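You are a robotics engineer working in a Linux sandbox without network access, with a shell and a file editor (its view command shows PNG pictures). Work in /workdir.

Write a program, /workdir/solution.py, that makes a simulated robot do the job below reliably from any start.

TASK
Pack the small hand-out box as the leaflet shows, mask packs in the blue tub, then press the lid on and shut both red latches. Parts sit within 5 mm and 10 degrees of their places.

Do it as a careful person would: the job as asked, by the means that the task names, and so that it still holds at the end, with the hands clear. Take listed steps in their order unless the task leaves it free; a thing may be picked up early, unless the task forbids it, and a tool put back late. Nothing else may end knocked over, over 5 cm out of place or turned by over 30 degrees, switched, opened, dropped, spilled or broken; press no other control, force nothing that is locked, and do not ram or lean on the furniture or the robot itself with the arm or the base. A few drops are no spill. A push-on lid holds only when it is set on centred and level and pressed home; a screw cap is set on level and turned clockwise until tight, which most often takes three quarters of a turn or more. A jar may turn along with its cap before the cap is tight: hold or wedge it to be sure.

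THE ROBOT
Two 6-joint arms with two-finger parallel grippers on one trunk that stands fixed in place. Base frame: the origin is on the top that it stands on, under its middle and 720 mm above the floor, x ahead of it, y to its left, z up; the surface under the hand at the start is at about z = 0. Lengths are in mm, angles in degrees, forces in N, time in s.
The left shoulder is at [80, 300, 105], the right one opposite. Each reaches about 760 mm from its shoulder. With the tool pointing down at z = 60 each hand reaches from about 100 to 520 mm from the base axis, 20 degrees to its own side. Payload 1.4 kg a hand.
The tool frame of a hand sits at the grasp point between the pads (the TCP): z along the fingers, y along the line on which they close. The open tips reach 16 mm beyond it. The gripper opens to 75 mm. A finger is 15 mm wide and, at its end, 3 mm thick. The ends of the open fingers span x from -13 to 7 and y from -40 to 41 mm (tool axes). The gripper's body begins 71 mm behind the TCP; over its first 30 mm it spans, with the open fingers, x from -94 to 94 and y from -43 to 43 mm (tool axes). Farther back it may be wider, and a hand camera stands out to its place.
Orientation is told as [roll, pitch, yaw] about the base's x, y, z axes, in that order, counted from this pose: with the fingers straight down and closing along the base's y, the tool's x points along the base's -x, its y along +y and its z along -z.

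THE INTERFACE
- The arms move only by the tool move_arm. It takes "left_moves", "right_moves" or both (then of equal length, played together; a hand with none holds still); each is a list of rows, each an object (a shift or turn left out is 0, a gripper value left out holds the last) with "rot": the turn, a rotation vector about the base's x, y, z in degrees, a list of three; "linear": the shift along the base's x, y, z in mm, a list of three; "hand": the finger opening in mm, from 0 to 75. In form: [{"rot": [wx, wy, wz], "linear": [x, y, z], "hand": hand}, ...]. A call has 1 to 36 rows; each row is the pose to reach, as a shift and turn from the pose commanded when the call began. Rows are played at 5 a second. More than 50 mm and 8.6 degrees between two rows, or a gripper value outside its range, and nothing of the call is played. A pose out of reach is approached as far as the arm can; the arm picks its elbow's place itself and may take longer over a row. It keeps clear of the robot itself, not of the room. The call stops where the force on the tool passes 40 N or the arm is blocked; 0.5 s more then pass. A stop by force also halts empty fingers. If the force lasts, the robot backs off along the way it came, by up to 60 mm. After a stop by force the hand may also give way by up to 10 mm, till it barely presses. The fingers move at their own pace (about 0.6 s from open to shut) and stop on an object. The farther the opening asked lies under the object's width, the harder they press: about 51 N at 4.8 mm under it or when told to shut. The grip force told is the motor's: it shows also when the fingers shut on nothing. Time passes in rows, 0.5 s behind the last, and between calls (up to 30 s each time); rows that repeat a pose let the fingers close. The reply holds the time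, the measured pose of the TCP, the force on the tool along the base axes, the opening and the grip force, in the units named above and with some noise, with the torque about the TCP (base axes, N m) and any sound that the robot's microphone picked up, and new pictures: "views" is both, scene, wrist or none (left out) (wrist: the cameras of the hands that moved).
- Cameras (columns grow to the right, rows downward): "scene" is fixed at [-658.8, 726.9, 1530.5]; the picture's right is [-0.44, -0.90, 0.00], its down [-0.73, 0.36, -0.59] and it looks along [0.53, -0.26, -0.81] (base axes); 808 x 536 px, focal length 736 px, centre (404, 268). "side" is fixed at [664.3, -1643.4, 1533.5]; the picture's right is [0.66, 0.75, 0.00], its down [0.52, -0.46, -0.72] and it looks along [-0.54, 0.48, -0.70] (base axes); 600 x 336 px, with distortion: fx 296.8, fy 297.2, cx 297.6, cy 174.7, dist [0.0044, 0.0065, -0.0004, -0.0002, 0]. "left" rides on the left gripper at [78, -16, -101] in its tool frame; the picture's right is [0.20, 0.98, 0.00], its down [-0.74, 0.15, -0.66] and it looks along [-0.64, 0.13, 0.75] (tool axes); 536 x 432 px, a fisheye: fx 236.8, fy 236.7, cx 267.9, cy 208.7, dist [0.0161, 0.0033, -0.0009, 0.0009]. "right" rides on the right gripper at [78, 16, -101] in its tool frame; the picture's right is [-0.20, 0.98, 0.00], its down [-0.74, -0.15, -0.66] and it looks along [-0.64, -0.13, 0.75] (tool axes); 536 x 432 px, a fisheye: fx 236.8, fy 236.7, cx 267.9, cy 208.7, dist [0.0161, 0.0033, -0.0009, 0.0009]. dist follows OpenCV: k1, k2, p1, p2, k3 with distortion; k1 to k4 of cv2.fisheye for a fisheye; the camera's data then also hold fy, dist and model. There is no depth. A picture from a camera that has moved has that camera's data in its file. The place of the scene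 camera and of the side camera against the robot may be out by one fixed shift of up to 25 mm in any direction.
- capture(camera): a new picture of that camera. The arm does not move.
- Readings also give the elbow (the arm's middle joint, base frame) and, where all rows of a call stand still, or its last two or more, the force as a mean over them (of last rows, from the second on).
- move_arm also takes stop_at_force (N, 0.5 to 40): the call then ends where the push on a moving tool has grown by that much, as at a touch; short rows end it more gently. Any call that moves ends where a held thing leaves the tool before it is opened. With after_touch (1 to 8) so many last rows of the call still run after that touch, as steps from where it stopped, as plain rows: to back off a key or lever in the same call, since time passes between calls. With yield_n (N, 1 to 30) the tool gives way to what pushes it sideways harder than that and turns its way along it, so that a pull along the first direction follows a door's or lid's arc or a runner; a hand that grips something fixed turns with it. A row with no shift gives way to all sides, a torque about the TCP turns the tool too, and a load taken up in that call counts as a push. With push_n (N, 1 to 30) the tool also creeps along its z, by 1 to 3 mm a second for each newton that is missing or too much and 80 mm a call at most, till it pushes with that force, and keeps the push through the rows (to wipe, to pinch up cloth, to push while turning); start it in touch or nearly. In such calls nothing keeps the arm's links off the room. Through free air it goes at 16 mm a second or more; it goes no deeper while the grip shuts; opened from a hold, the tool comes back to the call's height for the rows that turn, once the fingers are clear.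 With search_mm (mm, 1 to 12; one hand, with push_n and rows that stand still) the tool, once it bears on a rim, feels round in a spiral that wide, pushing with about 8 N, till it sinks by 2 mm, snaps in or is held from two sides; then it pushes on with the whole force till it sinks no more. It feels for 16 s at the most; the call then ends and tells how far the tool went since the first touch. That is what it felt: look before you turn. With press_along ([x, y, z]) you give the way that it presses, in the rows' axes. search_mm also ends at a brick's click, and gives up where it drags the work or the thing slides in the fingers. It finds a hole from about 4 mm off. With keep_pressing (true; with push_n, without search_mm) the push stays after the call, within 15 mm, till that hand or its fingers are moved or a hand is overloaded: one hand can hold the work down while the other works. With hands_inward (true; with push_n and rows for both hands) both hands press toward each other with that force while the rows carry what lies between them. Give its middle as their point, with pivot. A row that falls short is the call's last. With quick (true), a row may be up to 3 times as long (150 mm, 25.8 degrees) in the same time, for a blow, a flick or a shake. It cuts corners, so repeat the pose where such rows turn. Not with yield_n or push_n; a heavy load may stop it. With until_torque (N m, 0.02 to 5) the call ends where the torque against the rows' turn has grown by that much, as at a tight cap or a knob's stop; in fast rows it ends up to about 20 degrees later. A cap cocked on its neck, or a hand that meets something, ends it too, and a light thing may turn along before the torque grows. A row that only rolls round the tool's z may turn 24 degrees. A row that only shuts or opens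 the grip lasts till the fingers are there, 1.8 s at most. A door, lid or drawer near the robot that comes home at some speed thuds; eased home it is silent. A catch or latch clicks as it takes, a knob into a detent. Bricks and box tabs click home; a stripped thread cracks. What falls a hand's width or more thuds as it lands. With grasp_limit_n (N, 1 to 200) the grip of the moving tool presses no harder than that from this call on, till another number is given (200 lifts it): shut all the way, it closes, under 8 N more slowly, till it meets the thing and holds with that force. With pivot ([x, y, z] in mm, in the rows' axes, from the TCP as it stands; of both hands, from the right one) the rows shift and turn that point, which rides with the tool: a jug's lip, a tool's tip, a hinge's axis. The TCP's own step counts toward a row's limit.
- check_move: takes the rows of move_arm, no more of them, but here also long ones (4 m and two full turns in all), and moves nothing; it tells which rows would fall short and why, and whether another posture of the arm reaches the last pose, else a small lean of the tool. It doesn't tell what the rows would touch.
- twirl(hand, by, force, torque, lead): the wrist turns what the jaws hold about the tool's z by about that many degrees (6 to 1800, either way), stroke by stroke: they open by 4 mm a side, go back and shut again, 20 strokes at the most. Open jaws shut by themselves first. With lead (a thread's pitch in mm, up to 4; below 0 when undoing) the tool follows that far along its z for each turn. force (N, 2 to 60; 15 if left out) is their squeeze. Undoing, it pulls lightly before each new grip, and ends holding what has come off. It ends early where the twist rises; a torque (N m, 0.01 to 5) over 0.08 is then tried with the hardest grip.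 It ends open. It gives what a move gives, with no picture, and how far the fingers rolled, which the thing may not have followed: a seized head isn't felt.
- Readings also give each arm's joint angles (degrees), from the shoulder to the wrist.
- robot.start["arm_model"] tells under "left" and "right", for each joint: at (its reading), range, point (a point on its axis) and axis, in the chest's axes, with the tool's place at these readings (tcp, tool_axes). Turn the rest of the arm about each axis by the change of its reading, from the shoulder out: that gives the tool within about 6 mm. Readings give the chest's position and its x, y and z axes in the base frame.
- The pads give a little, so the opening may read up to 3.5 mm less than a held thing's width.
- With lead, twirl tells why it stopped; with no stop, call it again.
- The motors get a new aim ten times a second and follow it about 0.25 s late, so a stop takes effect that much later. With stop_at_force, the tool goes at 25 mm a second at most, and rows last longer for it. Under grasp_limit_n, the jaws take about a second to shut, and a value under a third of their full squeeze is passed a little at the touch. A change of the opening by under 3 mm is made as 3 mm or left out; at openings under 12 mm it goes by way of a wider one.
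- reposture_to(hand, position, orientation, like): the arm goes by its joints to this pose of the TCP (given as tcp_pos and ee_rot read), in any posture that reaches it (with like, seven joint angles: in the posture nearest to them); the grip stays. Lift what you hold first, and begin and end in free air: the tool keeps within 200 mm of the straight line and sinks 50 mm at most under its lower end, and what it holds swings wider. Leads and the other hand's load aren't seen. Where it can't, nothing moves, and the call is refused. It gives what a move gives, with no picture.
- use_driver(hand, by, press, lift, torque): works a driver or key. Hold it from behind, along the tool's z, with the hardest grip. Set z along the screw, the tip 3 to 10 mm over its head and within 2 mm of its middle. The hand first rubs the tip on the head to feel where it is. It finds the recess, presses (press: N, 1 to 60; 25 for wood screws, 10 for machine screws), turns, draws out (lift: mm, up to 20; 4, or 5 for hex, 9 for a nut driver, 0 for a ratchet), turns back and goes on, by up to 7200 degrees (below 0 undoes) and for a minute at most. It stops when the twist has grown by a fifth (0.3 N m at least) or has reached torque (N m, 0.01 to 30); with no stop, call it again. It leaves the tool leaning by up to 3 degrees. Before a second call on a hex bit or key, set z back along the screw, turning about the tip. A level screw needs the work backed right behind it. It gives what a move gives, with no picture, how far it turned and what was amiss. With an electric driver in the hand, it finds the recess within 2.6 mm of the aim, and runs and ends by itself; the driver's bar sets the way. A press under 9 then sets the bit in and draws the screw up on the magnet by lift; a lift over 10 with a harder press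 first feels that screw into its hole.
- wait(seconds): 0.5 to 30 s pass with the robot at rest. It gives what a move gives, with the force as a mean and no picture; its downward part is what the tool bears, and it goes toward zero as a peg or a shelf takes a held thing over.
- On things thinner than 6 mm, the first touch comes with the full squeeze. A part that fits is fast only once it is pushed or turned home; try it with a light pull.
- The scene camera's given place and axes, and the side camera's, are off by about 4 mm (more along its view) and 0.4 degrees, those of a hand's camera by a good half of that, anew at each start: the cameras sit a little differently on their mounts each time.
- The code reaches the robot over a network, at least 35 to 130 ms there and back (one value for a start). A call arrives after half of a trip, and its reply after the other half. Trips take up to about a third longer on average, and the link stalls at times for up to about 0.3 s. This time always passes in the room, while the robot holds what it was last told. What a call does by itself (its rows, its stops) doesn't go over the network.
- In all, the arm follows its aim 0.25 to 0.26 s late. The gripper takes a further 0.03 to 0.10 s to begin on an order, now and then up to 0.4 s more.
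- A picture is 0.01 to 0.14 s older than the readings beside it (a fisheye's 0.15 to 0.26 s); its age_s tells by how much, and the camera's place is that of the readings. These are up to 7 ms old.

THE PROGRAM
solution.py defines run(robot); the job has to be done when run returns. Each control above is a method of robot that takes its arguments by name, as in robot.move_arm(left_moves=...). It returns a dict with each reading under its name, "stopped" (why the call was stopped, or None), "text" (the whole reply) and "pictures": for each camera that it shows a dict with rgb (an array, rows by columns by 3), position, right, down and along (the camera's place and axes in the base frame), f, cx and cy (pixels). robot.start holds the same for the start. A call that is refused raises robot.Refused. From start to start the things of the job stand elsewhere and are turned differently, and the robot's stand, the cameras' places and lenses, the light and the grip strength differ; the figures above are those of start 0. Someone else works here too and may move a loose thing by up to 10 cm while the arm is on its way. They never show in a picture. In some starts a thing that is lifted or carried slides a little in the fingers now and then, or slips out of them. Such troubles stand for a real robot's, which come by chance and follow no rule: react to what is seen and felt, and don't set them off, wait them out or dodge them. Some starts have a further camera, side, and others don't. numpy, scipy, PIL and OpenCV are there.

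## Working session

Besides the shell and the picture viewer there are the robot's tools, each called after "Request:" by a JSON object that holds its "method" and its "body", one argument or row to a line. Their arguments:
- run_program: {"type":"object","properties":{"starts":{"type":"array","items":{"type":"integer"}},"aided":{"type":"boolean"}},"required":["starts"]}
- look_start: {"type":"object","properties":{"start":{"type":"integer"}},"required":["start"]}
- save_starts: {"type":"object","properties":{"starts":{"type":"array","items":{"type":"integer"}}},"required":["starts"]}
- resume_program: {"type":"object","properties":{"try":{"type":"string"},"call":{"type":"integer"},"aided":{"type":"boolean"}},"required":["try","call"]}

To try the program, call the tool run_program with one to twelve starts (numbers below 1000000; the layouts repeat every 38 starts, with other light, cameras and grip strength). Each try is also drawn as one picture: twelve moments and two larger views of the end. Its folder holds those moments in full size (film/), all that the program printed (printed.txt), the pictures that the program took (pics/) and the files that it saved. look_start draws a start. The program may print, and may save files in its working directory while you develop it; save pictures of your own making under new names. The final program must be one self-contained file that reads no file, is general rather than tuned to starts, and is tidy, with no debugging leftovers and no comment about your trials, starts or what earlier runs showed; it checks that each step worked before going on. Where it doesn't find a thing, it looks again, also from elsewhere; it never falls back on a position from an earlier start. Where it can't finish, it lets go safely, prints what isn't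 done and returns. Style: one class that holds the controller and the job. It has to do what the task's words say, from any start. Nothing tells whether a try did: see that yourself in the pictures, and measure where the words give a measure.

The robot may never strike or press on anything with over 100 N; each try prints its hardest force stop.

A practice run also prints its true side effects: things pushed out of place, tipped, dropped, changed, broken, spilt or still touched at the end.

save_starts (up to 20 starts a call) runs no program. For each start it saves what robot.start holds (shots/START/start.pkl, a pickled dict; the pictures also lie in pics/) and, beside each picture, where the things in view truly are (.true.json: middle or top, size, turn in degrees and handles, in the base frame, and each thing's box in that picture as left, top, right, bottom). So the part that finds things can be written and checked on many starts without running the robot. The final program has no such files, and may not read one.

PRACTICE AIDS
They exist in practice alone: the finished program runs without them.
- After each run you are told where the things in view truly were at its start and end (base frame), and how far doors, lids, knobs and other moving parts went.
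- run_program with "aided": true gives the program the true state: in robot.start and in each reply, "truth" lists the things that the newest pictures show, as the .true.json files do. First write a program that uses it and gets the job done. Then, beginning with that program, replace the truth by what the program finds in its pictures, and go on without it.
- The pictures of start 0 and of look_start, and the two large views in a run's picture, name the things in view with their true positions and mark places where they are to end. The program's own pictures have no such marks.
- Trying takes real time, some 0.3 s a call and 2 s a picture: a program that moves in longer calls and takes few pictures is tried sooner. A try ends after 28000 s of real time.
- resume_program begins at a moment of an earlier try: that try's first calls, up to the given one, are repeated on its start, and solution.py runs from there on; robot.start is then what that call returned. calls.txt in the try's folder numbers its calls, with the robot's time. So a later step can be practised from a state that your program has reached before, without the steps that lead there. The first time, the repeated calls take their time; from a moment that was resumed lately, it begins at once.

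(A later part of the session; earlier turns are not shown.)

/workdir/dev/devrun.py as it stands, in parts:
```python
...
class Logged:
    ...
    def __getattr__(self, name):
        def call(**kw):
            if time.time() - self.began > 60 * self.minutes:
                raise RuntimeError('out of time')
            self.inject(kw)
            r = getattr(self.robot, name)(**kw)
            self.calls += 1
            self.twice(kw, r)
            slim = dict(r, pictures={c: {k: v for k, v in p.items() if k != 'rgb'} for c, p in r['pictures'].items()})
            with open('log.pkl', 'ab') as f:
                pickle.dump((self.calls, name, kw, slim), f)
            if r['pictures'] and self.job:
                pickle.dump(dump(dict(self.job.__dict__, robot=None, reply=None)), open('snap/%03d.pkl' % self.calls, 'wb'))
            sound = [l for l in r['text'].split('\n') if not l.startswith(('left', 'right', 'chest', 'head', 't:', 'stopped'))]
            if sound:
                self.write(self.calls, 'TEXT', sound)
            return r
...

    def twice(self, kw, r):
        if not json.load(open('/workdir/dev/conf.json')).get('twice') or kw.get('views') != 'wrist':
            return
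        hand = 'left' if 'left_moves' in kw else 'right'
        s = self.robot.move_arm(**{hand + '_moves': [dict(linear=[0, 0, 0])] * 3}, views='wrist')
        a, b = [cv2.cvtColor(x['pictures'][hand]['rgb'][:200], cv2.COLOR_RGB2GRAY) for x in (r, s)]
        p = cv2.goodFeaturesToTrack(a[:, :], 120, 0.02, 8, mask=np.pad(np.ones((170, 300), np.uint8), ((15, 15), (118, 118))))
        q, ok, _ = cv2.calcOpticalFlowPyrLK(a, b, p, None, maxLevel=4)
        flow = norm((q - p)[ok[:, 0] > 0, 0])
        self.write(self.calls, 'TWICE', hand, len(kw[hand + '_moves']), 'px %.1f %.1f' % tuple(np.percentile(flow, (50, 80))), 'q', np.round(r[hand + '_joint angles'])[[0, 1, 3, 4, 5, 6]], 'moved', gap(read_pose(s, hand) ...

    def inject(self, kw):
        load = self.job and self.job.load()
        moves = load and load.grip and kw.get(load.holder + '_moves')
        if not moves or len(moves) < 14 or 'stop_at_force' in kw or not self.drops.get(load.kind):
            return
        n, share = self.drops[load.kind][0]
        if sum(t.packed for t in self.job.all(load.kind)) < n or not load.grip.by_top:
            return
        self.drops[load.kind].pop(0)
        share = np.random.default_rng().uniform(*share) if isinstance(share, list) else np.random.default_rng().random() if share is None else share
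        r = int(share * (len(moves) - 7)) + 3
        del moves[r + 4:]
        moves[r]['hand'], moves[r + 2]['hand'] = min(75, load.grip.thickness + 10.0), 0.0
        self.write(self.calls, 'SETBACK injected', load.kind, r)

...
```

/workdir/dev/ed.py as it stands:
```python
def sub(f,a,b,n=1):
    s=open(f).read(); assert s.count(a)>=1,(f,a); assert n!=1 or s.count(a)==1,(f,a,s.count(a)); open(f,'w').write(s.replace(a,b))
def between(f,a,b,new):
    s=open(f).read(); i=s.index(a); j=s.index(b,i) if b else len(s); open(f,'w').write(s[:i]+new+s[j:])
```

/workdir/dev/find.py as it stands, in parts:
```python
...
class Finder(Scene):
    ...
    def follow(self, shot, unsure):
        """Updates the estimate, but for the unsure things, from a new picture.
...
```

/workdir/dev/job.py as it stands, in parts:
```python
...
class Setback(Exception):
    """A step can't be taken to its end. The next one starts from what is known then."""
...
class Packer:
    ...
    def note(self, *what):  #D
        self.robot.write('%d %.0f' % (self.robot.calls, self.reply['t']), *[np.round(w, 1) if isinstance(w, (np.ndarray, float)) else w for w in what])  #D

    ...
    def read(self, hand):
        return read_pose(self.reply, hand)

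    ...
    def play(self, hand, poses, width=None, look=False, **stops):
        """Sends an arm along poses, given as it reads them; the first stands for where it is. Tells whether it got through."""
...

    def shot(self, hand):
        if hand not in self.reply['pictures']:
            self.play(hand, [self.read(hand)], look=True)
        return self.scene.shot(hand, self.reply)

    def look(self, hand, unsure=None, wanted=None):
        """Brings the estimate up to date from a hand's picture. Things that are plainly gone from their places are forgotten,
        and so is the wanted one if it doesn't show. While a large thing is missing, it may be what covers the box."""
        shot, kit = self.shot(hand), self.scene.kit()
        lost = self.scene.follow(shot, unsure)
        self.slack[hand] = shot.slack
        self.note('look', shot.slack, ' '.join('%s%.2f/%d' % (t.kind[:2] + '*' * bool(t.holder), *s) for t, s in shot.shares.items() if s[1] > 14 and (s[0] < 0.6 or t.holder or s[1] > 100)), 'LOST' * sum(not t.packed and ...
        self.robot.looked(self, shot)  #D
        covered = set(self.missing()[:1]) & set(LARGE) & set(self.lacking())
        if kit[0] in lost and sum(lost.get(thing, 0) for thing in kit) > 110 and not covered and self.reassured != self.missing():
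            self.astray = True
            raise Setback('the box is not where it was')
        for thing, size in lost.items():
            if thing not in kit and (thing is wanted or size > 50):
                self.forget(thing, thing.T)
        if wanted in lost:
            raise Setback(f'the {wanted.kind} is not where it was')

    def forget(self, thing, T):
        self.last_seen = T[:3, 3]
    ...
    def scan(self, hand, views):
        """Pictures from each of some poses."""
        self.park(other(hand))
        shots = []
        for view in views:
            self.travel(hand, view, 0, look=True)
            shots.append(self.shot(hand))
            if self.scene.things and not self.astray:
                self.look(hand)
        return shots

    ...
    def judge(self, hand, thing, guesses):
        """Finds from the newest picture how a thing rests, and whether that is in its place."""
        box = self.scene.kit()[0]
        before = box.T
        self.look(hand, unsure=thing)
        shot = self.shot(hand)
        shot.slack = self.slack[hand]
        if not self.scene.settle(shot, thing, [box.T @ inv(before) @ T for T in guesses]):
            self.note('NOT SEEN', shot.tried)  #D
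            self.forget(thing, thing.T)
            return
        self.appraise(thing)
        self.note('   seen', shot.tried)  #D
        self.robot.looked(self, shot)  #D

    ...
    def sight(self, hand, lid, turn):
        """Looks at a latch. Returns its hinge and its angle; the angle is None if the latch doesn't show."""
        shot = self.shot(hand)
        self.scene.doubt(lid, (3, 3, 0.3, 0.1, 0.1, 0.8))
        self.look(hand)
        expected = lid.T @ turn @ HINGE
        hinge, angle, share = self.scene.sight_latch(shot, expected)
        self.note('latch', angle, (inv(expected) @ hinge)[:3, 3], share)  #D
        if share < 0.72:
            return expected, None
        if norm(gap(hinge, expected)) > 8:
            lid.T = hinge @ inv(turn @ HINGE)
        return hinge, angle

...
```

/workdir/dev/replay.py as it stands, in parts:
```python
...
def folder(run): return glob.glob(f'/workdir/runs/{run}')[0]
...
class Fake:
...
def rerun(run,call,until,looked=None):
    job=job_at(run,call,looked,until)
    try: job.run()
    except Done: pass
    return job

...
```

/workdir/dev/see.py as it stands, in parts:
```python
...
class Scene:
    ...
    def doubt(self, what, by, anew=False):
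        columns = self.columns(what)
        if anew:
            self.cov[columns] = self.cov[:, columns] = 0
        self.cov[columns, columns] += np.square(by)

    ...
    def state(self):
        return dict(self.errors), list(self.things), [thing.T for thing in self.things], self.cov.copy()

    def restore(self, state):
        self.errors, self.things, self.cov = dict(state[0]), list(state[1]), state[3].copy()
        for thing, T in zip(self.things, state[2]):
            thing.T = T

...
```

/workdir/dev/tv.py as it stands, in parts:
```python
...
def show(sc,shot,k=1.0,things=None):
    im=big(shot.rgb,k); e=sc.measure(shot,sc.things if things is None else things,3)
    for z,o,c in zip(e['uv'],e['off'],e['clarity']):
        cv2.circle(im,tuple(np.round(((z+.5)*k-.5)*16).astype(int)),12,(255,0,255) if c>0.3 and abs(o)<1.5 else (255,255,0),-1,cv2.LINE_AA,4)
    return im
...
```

```bash
cd /workdir/dev; PYTHONPATH=. python3 - <<'E'
from ed import *
between('job.py',"    def shot(self, hand):","        self.slack[hand] = shot.slack\n",'''    def shot(self, hand, anew=False):
        if anew or hand not in self.reply['pictures']:
            self.play(hand, [self.read(hand)], look=True)
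        return self.scene.shot(hand, self.reply)

    def look(self, hand, unsure=None, wanted=None):
        """Brings the estimate up to date from a hand's picture, and returns that. Things that are plainly gone from their places
        in a second picture too are forgotten, and so is the wanted one if it doesn't show.
        While a large thing is missing, it may be what covers the box."""
        before, kit = self.scene.state(), self.scene.kit()
        for anew in (False, True):
            self.scene.restore(before)
            shot = self.shot(hand, anew)
            lost = self.scene.follow(shot, unsure)
            if wanted not in lost and sum(lost.values()) < 50:
                break
            self.note('doubt', [(t.kind, round(s)) for t, s in lost.items()])  #D
''')
sub('job.py',"""            raise Setback(f'the {wanted.kind} is not where it was')
""","""            raise Setback(f'the {wanted.kind} is not where it was')
        return shot
""")
sub('job.py',"""            shots.append(self.shot(hand))
            if self.scene.things and not self.astray:
                self.look(hand)
""","""            shots.append(self.look(hand) if self.scene.things and not self.astray else self.shot(hand))
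""")
sub('job.py',"""        self.look(hand, unsure=thing)
        shot = self.shot(hand)
        shot.slack = self.slack[hand]
""","""        shot = self.look(hand, unsure=thing)
""")
sub('job.py',"""        shot = self.shot(hand)
        self.scene.doubt(lid, (3, 3, 0.3, 0.1, 0.1, 0.8))
        self.look(hand)
""","""        self.scene.doubt(lid, (3, 3, 0.3, 0.1, 0.1, 0.8))
        shot = self.look(hand)
""")
sub('devrun.py',"""            self.twice(kw, r)
""","")
between('devrun.py',"    def twice(","    def inject(","")
E
cat > t92.py <<'E'
from replay import *
import replay
class Out(list):
    pass
for run in sys.argv[1:]:
    lines=open(folder(run)+'/notes.txt').read().splitlines()
    first=min(int(l.split()[0]) for l in lines if '==== latch' in l)
    print(run); print('\n'.join('   old '+l for l in lines if ' latch ' in l and '====' not in l))
    Fake.write=lambda s,*w: print('   new',*w) if w[1] in ('latch','doubt','SETBACK') else None
    rerun(run,first,9999)
E
python3 t92.py 048_start167 048_start168 048_start174 047_start338
```

```text
048_start167
   old 281 840 latch 0.0 [-2.   0.   0.2] 1.0
   old 289 860 latch 81.5 [-0.  -0.5  0. ] 0.9
   old 297 875 latch 88.0 [-0.5 -0.5  0. ] 0.9
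   old 299 882 latch -10.0 [-0.5  0.   0. ] 1.0
   old 307 901 latch 80.0 [0. 0. 0.] 0.9
   old 314 915 latch 88.0 [ 0.  -0.5  0. ] 1.0
   new 281 840 latch -2.0 [-1.   0.   0.2] 1.0
   new 289 860 latch 83.5 [0. 0. 0.] 0.9
   new 297 875 latch 89.0 [-0.5 -0.5  0. ] 0.9
   new 299 882 latch -13.0 [-1.  0.  0.] 1.0
   new 307 901 latch 79.0 [-0.5 -0.   0. ] 0.9
   new 314 915 latch 87.0 [-0.5 -0.5  0. ] 1.0
The box is packed and shut.
048_start168
   old 269 831 latch -14.0 [-1.  3.  0.] 1.0
   old 277 851 latch 85.0 [-0.5  0.5  0. ] 0.9
   old 285 866 latch 88.0 [ 0.   1.5 -0. ] 1.0
   old 287 874 latch -5.5 [-1.5  2.   0. ] 0.9
   old 295 894 latch 79.0 [-0.5  1.5  0. ] 0.9
   old 302 907 latch 89.0 [0. 1. 0.] 0.9
   new 269 831 latch -4.0 [-1.   2.5  0.2] 1.0
   new 277 851 latch 80.0 [-0.5  1.5  0. ] 0.9
   new 285 866 latch 90.0 [ 0.   1.5 -0. ] 0.9
   new 287 874 latch -12.5 [-1.  2. -0.] 0.9
   new 295 894 latch 78.5 [-0.5  1.5  0. ] 0.9
   new 302 907 latch 88.0 [0. 1. 0.] 0.9
The box is packed and shut.
048_start174
   old 301 885 latch -9.5 [-1.  -1.   0.2] 1.0
   old 309 905 latch 80.5 [0. 0. 0.] 0.9
   old 317 921 latch 88.0 [-0.5 -0.5  0. ] 1.0
   old 320 932 latch -12.5 [-5.  0.  0.] 1.0
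   old 328 952 latch 79.0 [ 1.  -0.5  0. ] 0.9
   old 336 968 latch 89.0 [ 0.  -0.5  0. ] 0.9
   new 301 885 latch -8.0 [-1.  -0.5  0.2] 1.0
   new 309 905 latch 80.0 [0. 0. 0.] 0.9
   new 317 921 latch 89.5 [0. 0. 0.] 1.0
   new 320 932 latch -11.0 [-1.  -0.5  0.2] 1.0
   new 328 952 latch 81.0 [ 0.  -0.5  0. ] 0.9
   new 336 968 latch 88.5 [ 0.5 -0.5  0. ] 0.9
The box is packed and shut.
047_start338
   old 330 1058 latch 92.0 [ 2.   0.  -0.2] 0.4
   old 332 1068 latch -13.0 [-4. -2.  0.] 1.0
   old 340 1088 latch 78.5 [-0.5 -1.   0. ] 0.9
   old 348 1102 latch 89.5 [-0.5 -1.   0. ] 0.9
   old 350 1113 latch 92.0 [21.5  0.   0. ] 0.7
   old 351 1120 latch -14.0 [ 7. -7.  0.] 1.0
   old 352 1128 latch 92.0 [25.   1.  -0.2] 0.6
   old 354 1137 latch -14.0 [ 3.5 -6.5  0. ] 1.0
   old 355 1143 latch 92.0 [36.5  0.5  0. ] 0.5
   old 356 1151 latch 92.0 [33.  2.  0.] 0.6
   old 357 1158 latch -14.0 [ 3.5 -6.   0.3] 1.0
   old 358 1164 latch 92.0 [38.  0.  0.] 0.4
   old 359 1172 latch -14.0 [9.5 0.  0. ] 0.8
   old 367 1196 latch 75.5 [ 0.5 -3.5  0. ] 1.0
   old 371 1204 latch 85.5 [ 0.5 -1.   0. ] 0.9
   new 330 1058 latch -14.0 [-1.  -0.5 -0.2] 1.0
   new 345 1097 SETBACK 'right' CRASH Traceback (most recent call last):
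  File "/workdir/dev/job.py", line 780, in attempt
    action(*args)
    ~~~~~~^^^^^^^
  File "/workdir/dev/job.py", line 769, in step
    self.close()
    ~~~~~~~~~~^^
  File "/workdir/dev/job.py", line 741, in close
    if self.fasten(lid, self.unlatched[0]):
       ~~~~~~~~~~~^^^^^^^^^^^^^^^^^^^^^^^^
  File "/workdir/dev/job.py", line 715, in fasten
    hinge, angle = self.sight(hand, lid, turn)
                   ~~~~~~~~~~^^^^^^^^^^^^^^^^^
  File "/workdir/dev/job.py", line 673, in sight
    shot = self.look(hand)
  File "/workdir/dev/job.py", line 236, in look
    shot = self.shot(hand, anew)
  File "/workdir/dev/job.py", line 227, in shot
    return self.scene.shot(hand, self.reply)
           ~~~~~~~~~~~~~~~^^^^^^^^^^^^^^^^^^
  File "/workdir/dev/see.py", line 293, in shot
    shot = Shot(hand, reply)
  File "/workdir/dev/see.py", line 62, in __init__
    pic = reply['pictures'][hand]
          ~~~~~~~~~~~~~~~~~^^^^^^
KeyError: 'right'

Setback: 'right'
   new 348 1102 latch 90.5 [-0. -1.  0.] 0.9
   new 350 1113 SETBACK 'left' CRASH Traceback (most recent call last):
  File "/workdir/dev/job.py", line 780, in attempt
    action(*args)
    ~~~~~~^^^^^^^
  File "/workdir/dev/job.py", line 769, in step
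    self.close()
    ~~~~~~~~~~^^
  File "/workdir/dev/job.py", line 741, in close
    if self.fasten(lid, self.unlatched[0]):
       ~~~~~~~~~~~^^^^^^^^^^^^^^^^^^^^^^^^
  File "/workdir/dev/job.py", line 715, in fasten
    hinge, angle = self.sight(hand, lid, turn)
                   ~~~~~~~~~~^^^^^^^^^^^^^^^^^
  File "/workdir/dev/job.py", line 673, in sight
    shot = self.look(hand)
  File "/workdir/dev/job.py", line 236, in look
    shot = self.shot(hand, anew)
  File "/workdir/dev/job.py", line 227, in shot
    return self.scene.shot(hand, self.reply)
           ~~~~~~~~~~~~~~~^^^^^^^^^^^^^^^^^^
  File "/workdir/dev/see.py", line 293, in shot
    shot = Shot(hand, reply)
  File "/workdir/dev/see.py", line 62, in __init__
    pic = reply['pictures'][hand]
          ~~~~~~~~~~~~~~~~~^^^^^^
KeyError: 'left'

Setback: 'left'
   new 352 1128 latch -14.0 [-1.5 -4.   0.2] 1.0
   new 361 1176 SETBACK 'right' CRASH Traceback (most recent call last):
  File "/workdir/dev/job.py", line 780, in attempt
    action(*args)
    ~~~~~~^^^^^^^
  File "/workdir/dev/job.py", line 769, in step
    self.close()
    ~~~~~~~~~~^^
  File "/workdir/dev/job.py", line 741, in close
    if self.fasten(lid, self.unlatched[0]):
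       ~~~~~~~~~~~^^^^^^^^^^^^^^^^^^^^^^^^
  File "/workdir/dev/job.py", line 715, in fasten
    hinge, angle = self.sight(hand, lid, turn)
                   ~~~~~~~~~~^^^^^^^^^^^^^^^^^
  File "/workdir/dev/job.py", line 673, in sight
    shot = self.look(hand)
  File "/workdir/dev/job.py", line 236, in look
    shot = self.shot(hand, anew)
  File "/workdir/dev/job.py", line 227, in shot
    return self.scene.shot(hand, self.reply)
           ~~~~~~~~~~~~~~~^^^^^^^^^^^^^^^^^^
  File "/workdir/dev/see.py", line 293, in shot
    shot = Shot(hand, reply)
  File "/workdir/dev/see.py", line 62, in __init__
    pic = reply['pictures'][hand]
          ~~~~~~~~~~~~~~~~~^^^^^^
KeyError: 'right'

Setback: 'right'
   new 364 1184 SETBACK 'left' CRASH Traceback (most recent call last):
  File "/workdir/dev/job.py", line 780, in attempt
    action(*args)
    ~~~~~~^^^^^^^
  File "/workdir/dev/job.py", line 769, in step
    self.close()
    ~~~~~~~~~~^^
  File "/workdir/dev/job.py", line 741, in close
    if self.fasten(lid, self.unlatched[0]):
       ~~~~~~~~~~~^^^^^^^^^^^^^^^^^^^^^^^^
  File "/workdir/dev/job.py", line 706, in fasten
    hinge, angle = self.sight(hand, lid, turn)
                   ~~~~~~~~~~^^^^^^^^^^^^^^^^^
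  File "/workdir/dev/job.py", line 673, in sight
    shot = self.look(hand)
  File "/workdir/dev/job.py", line 236, in look
    shot = self.shot(hand, anew)
  File "/workdir/dev/job.py", line 227, in shot
    return self.scene.shot(hand, self.reply)
           ~~~~~~~~~~~~~~~^^^^^^^^^^^^^^^^^^
  File "/workdir/dev/see.py", line 293, in shot
    shot = Shot(hand, reply)
  File "/workdir/dev/see.py", line 62, in __init__
    pic = reply['pictures'][hand]
          ~~~~~~~~~~~~~~~~~^^^^^^
KeyError: 'left'

Setback: 'left'
   new 367 1196 latch 78.0 [ 0.5 -1.5  0. ] 1.0
   new 369 1201 SETBACK 'right' CRASH Traceback (most recent call last):
  File "/workdir/dev/job.py", line 780, in attempt
    action(*args)
    ~~~~~~^^^^^^^
  File "/workdir/dev/job.py", line 769, in step
    self.close()
    ~~~~~~~~~~^^
  File "/workdir/dev/job.py", line 741, in close
    if self.fasten(lid, self.unlatched[0]):
       ~~~~~~~~~~~^^^^^^^^^^^^^^^^^^^^^^^^
  File "/workdir/dev/job.py", line 715, in fasten
    hinge, angle = self.sight(hand, lid, turn)
                   ~~~~~~~~~~^^^^^^^^^^^^^^^^^
  File "/workdir/dev/job.py", line 673, in sight
    shot = self.look(hand)
  File "/workdir/dev/job.py", line 236, in look
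    shot = self.shot(hand, anew)
  File "/workdir/dev/job.py", line 227, in shot
    return self.scene.shot(hand, self.reply)
           ~~~~~~~~~~~~~~~^^^^^^^^^^^^^^^^^^
  File "/workdir/dev/see.py", line 293, in shot
    shot = Shot(hand, reply)
  File "/workdir/dev/see.py", line 62, in __init__
    pic = reply['pictures'][hand]
          ~~~~~~~~~~~~~~~~~^^^^^^
KeyError: 'right'

Setback: 'right'
   new 372 1209 SETBACK 'left' CRASH Traceback (most recent call last):
  File "/workdir/dev/job.py", line 780, in attempt
    action(*args)
    ~~~~~~^^^^^^^
  File "/workdir/dev/job.py", line 769, in step
    self.close()
    ~~~~~~~~~~^^
  File "/workdir/dev/job.py", line 741, in close
    if self.fasten(lid, self.unlatched[0]):
       ~~~~~~~~~~~^^^^^^^^^^^^^^^^^^^^^^^^
  File "/workdir/dev/job.py", line 706, in fasten
    hinge, angle = self.sight(hand, lid, turn)
                   ~~~~~~~~~~^^^^^^^^^^^^^^^^^
  File "/workdir/dev/job.py", line 673, in sight
    shot = self.look(hand)
  File "/workdir/dev/job.py", line 236, in look
    shot = self.shot(hand, anew)
  File "/workdir/dev/job.py", line 227, in shot
    return self.scene.shot(hand, self.reply)
           ~~~~~~~~~~~~~~~^^^^^^^^^^^^^^^^^^
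  File "/workdir/dev/see.py", line 293, in shot
    shot = Shot(hand, reply)
  File "/workdir/dev/see.py", line 62, in __init__
    pic = reply['pictures'][hand]
          ~~~~~~~~~~~~~~~~~^^^^^^
KeyError: 'left'

Setback: 'left'
   new 376 1217 SETBACK 'right' CRASH Traceback (most recent call last):
  File "/workdir/dev/job.py", line 780, in attempt
    action(*args)
    ~~~~~~^^^^^^^
  File "/workdir/dev/job.py", line 769, in step
    self.close()
    ~~~~~~~~~~^^
  File "/workdir/dev/job.py", line 741, in close
    if self.fasten(lid, self.unlatched[0]):
       ~~~~~~~~~~~^^^^^^^^^^^^^^^^^^^^^^^^
  File "/workdir/dev/job.py", line 706, in fasten
    hinge, angle = self.sight(hand, lid, turn)
                   ~~~~~~~~~~^^^^^^^^^^^^^^^^^
  File "/workdir/dev/job.py", line 673, in sight
    shot = self.look(hand)
  File "/workdir/dev/job.py", line 236, in look
    shot = self.shot(hand, anew)
  File "/workdir/dev/job.py", line 227, in shot
    return self.scene.shot(hand, self.reply)
           ~~~~~~~~~~~~~~~^^^^^^^^^^^^^^^^^^
  File "/workdir/dev/see.py", line 293, in shot
    shot = Shot(hand, reply)
  File "/workdir/dev/see.py", line 62, in __init__
    pic = reply['pictures'][hand]
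          ~~~~~~~~~~~~~~~~~^^^^^^
KeyError: 'right'

Setback: 'right'
   new 379 1226 SETBACK 'left' CRASH Traceback (most recent call last):
  File "/workdir/dev/job.py", line 780, in attempt
    action(*args)
    ~~~~~~^^^^^^^
  File "/workdir/dev/job.py", line 769, in step
    self.close()
    ~~~~~~~~~~^^
  File "/workdir/dev/job.py", line 741, in close
    if self.fasten(lid, self.unlatched[0]):
       ~~~~~~~~~~~^^^^^^^^^^^^^^^^^^^^^^^^
  File "/workdir/dev/job.py", line 706, in fasten
    hinge, angle = self.sight(hand, lid, turn)
                   ~~~~~~~~~~^^^^^^^^^^^^^^^^^
  File "/workdir/dev/job.py", line 673, in sight
    shot = self.look(hand)
  File "/workdir/dev/job.py", line 236, in look
    shot = self.shot(hand, anew)
  File "/workdir/dev/job.py", line 227, in shot
    return self.scene.shot(hand, self.reply)
           ~~~~~~~~~~~~~~~^^^^^^^^^^^^^^^^^^
  File "/workdir/dev/see.py", line 293, in shot
    shot = Shot(hand, reply)
  File "/workdir/dev/see.py", line 62, in __init__
    pic = reply['pictures'][hand]
          ~~~~~~~~~~~~~~~~~^^^^^^
KeyError: 'left'

Setback: 'left'
```

```bash
cd /workdir/runs; for d in 03[0-9]_* 04[0-8]_* 053_*; do [ -f $d/notes.txt ] || continue; grep -q injected $d/notes.txt && continue; n=$(grep -c SLIPPED $d/notes.txt); [ $n -gt 0 ] && echo "$d $(grep -m1 survey $d/notes.txt | grep -o "box', \[[^]]*\]" | tr -d "box',") $(grep SLIPPED $d/notes.txt | sed 's/.*SLIPPED//; s/{.*//; s/set()//' | tr -s ' ' | tr '\n' ' ') => $(tail -1 $d/printed.txt | cut -c1-40)"; done
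```

```text
033_start71  [333.0 192.0]  wipes [ 420.6 -298.5 137.1]   lid [510.1 509.1 139.3]   => The box is packed and shut.
035_start117  [278.0 6.0]  wipes [ 416.4 -551.4 143.1]   => The box is packed and shut.
036_start122  [303.0 113.0]  wipes [502.2 -55.6 147.5]   => The box is packed and shut.
036_start123  [242.0 -4.0]  wipes [ 319.6 -355.4 144.8]   => The box is packed and shut.
036_start127  [315.0 213.0]  mask [226.5 432.1 140.1]   => The box is packed and shut.
038_start132  [285.0 -107.0]  mask [350.6 85.2 182.8]   wipes [ 386.1 -332.5 142.2]   wipes [ 253.5 -311.7 148.2]   wipes [ 436.1 -267.1 110.9]   => The box is packed and shut.
038_start136  [252.0 -27.0]  wipes [ 432. -291.6 144.5]   => The box is packed and shut.
040_start148  [261.0 -58.0]  wipes [ 490.3 -222. 139.4]   => The box is packed and shut.
041_start266  [238.0 212.0]  tub [236.5 183.1 135.5]   => The box is packed and shut.
047_start367  [260.0 -111.0]  wipes [ 400.8 -287.1 140. ]   => The box is packed and shut.
048_start173  [341.0 200.0]  tub [269.8 225.9 137. ]   => Not done: tub, mask, mask, mask, mask, m
048_start175  [296.0 217.0]  wipes [ 380.2 -257. 148.2]   => The box is packed and shut.
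048_start176  [278.0 55.0]  wipes [ 348. -191.3 152.5]   => The box is packed and shut.
053_start173  [341.0 201.0]  wipes [ 252.8 -147.4 148.7]   wipes [213.2 -11.6 128.4]   => The box is packed and shut.
```

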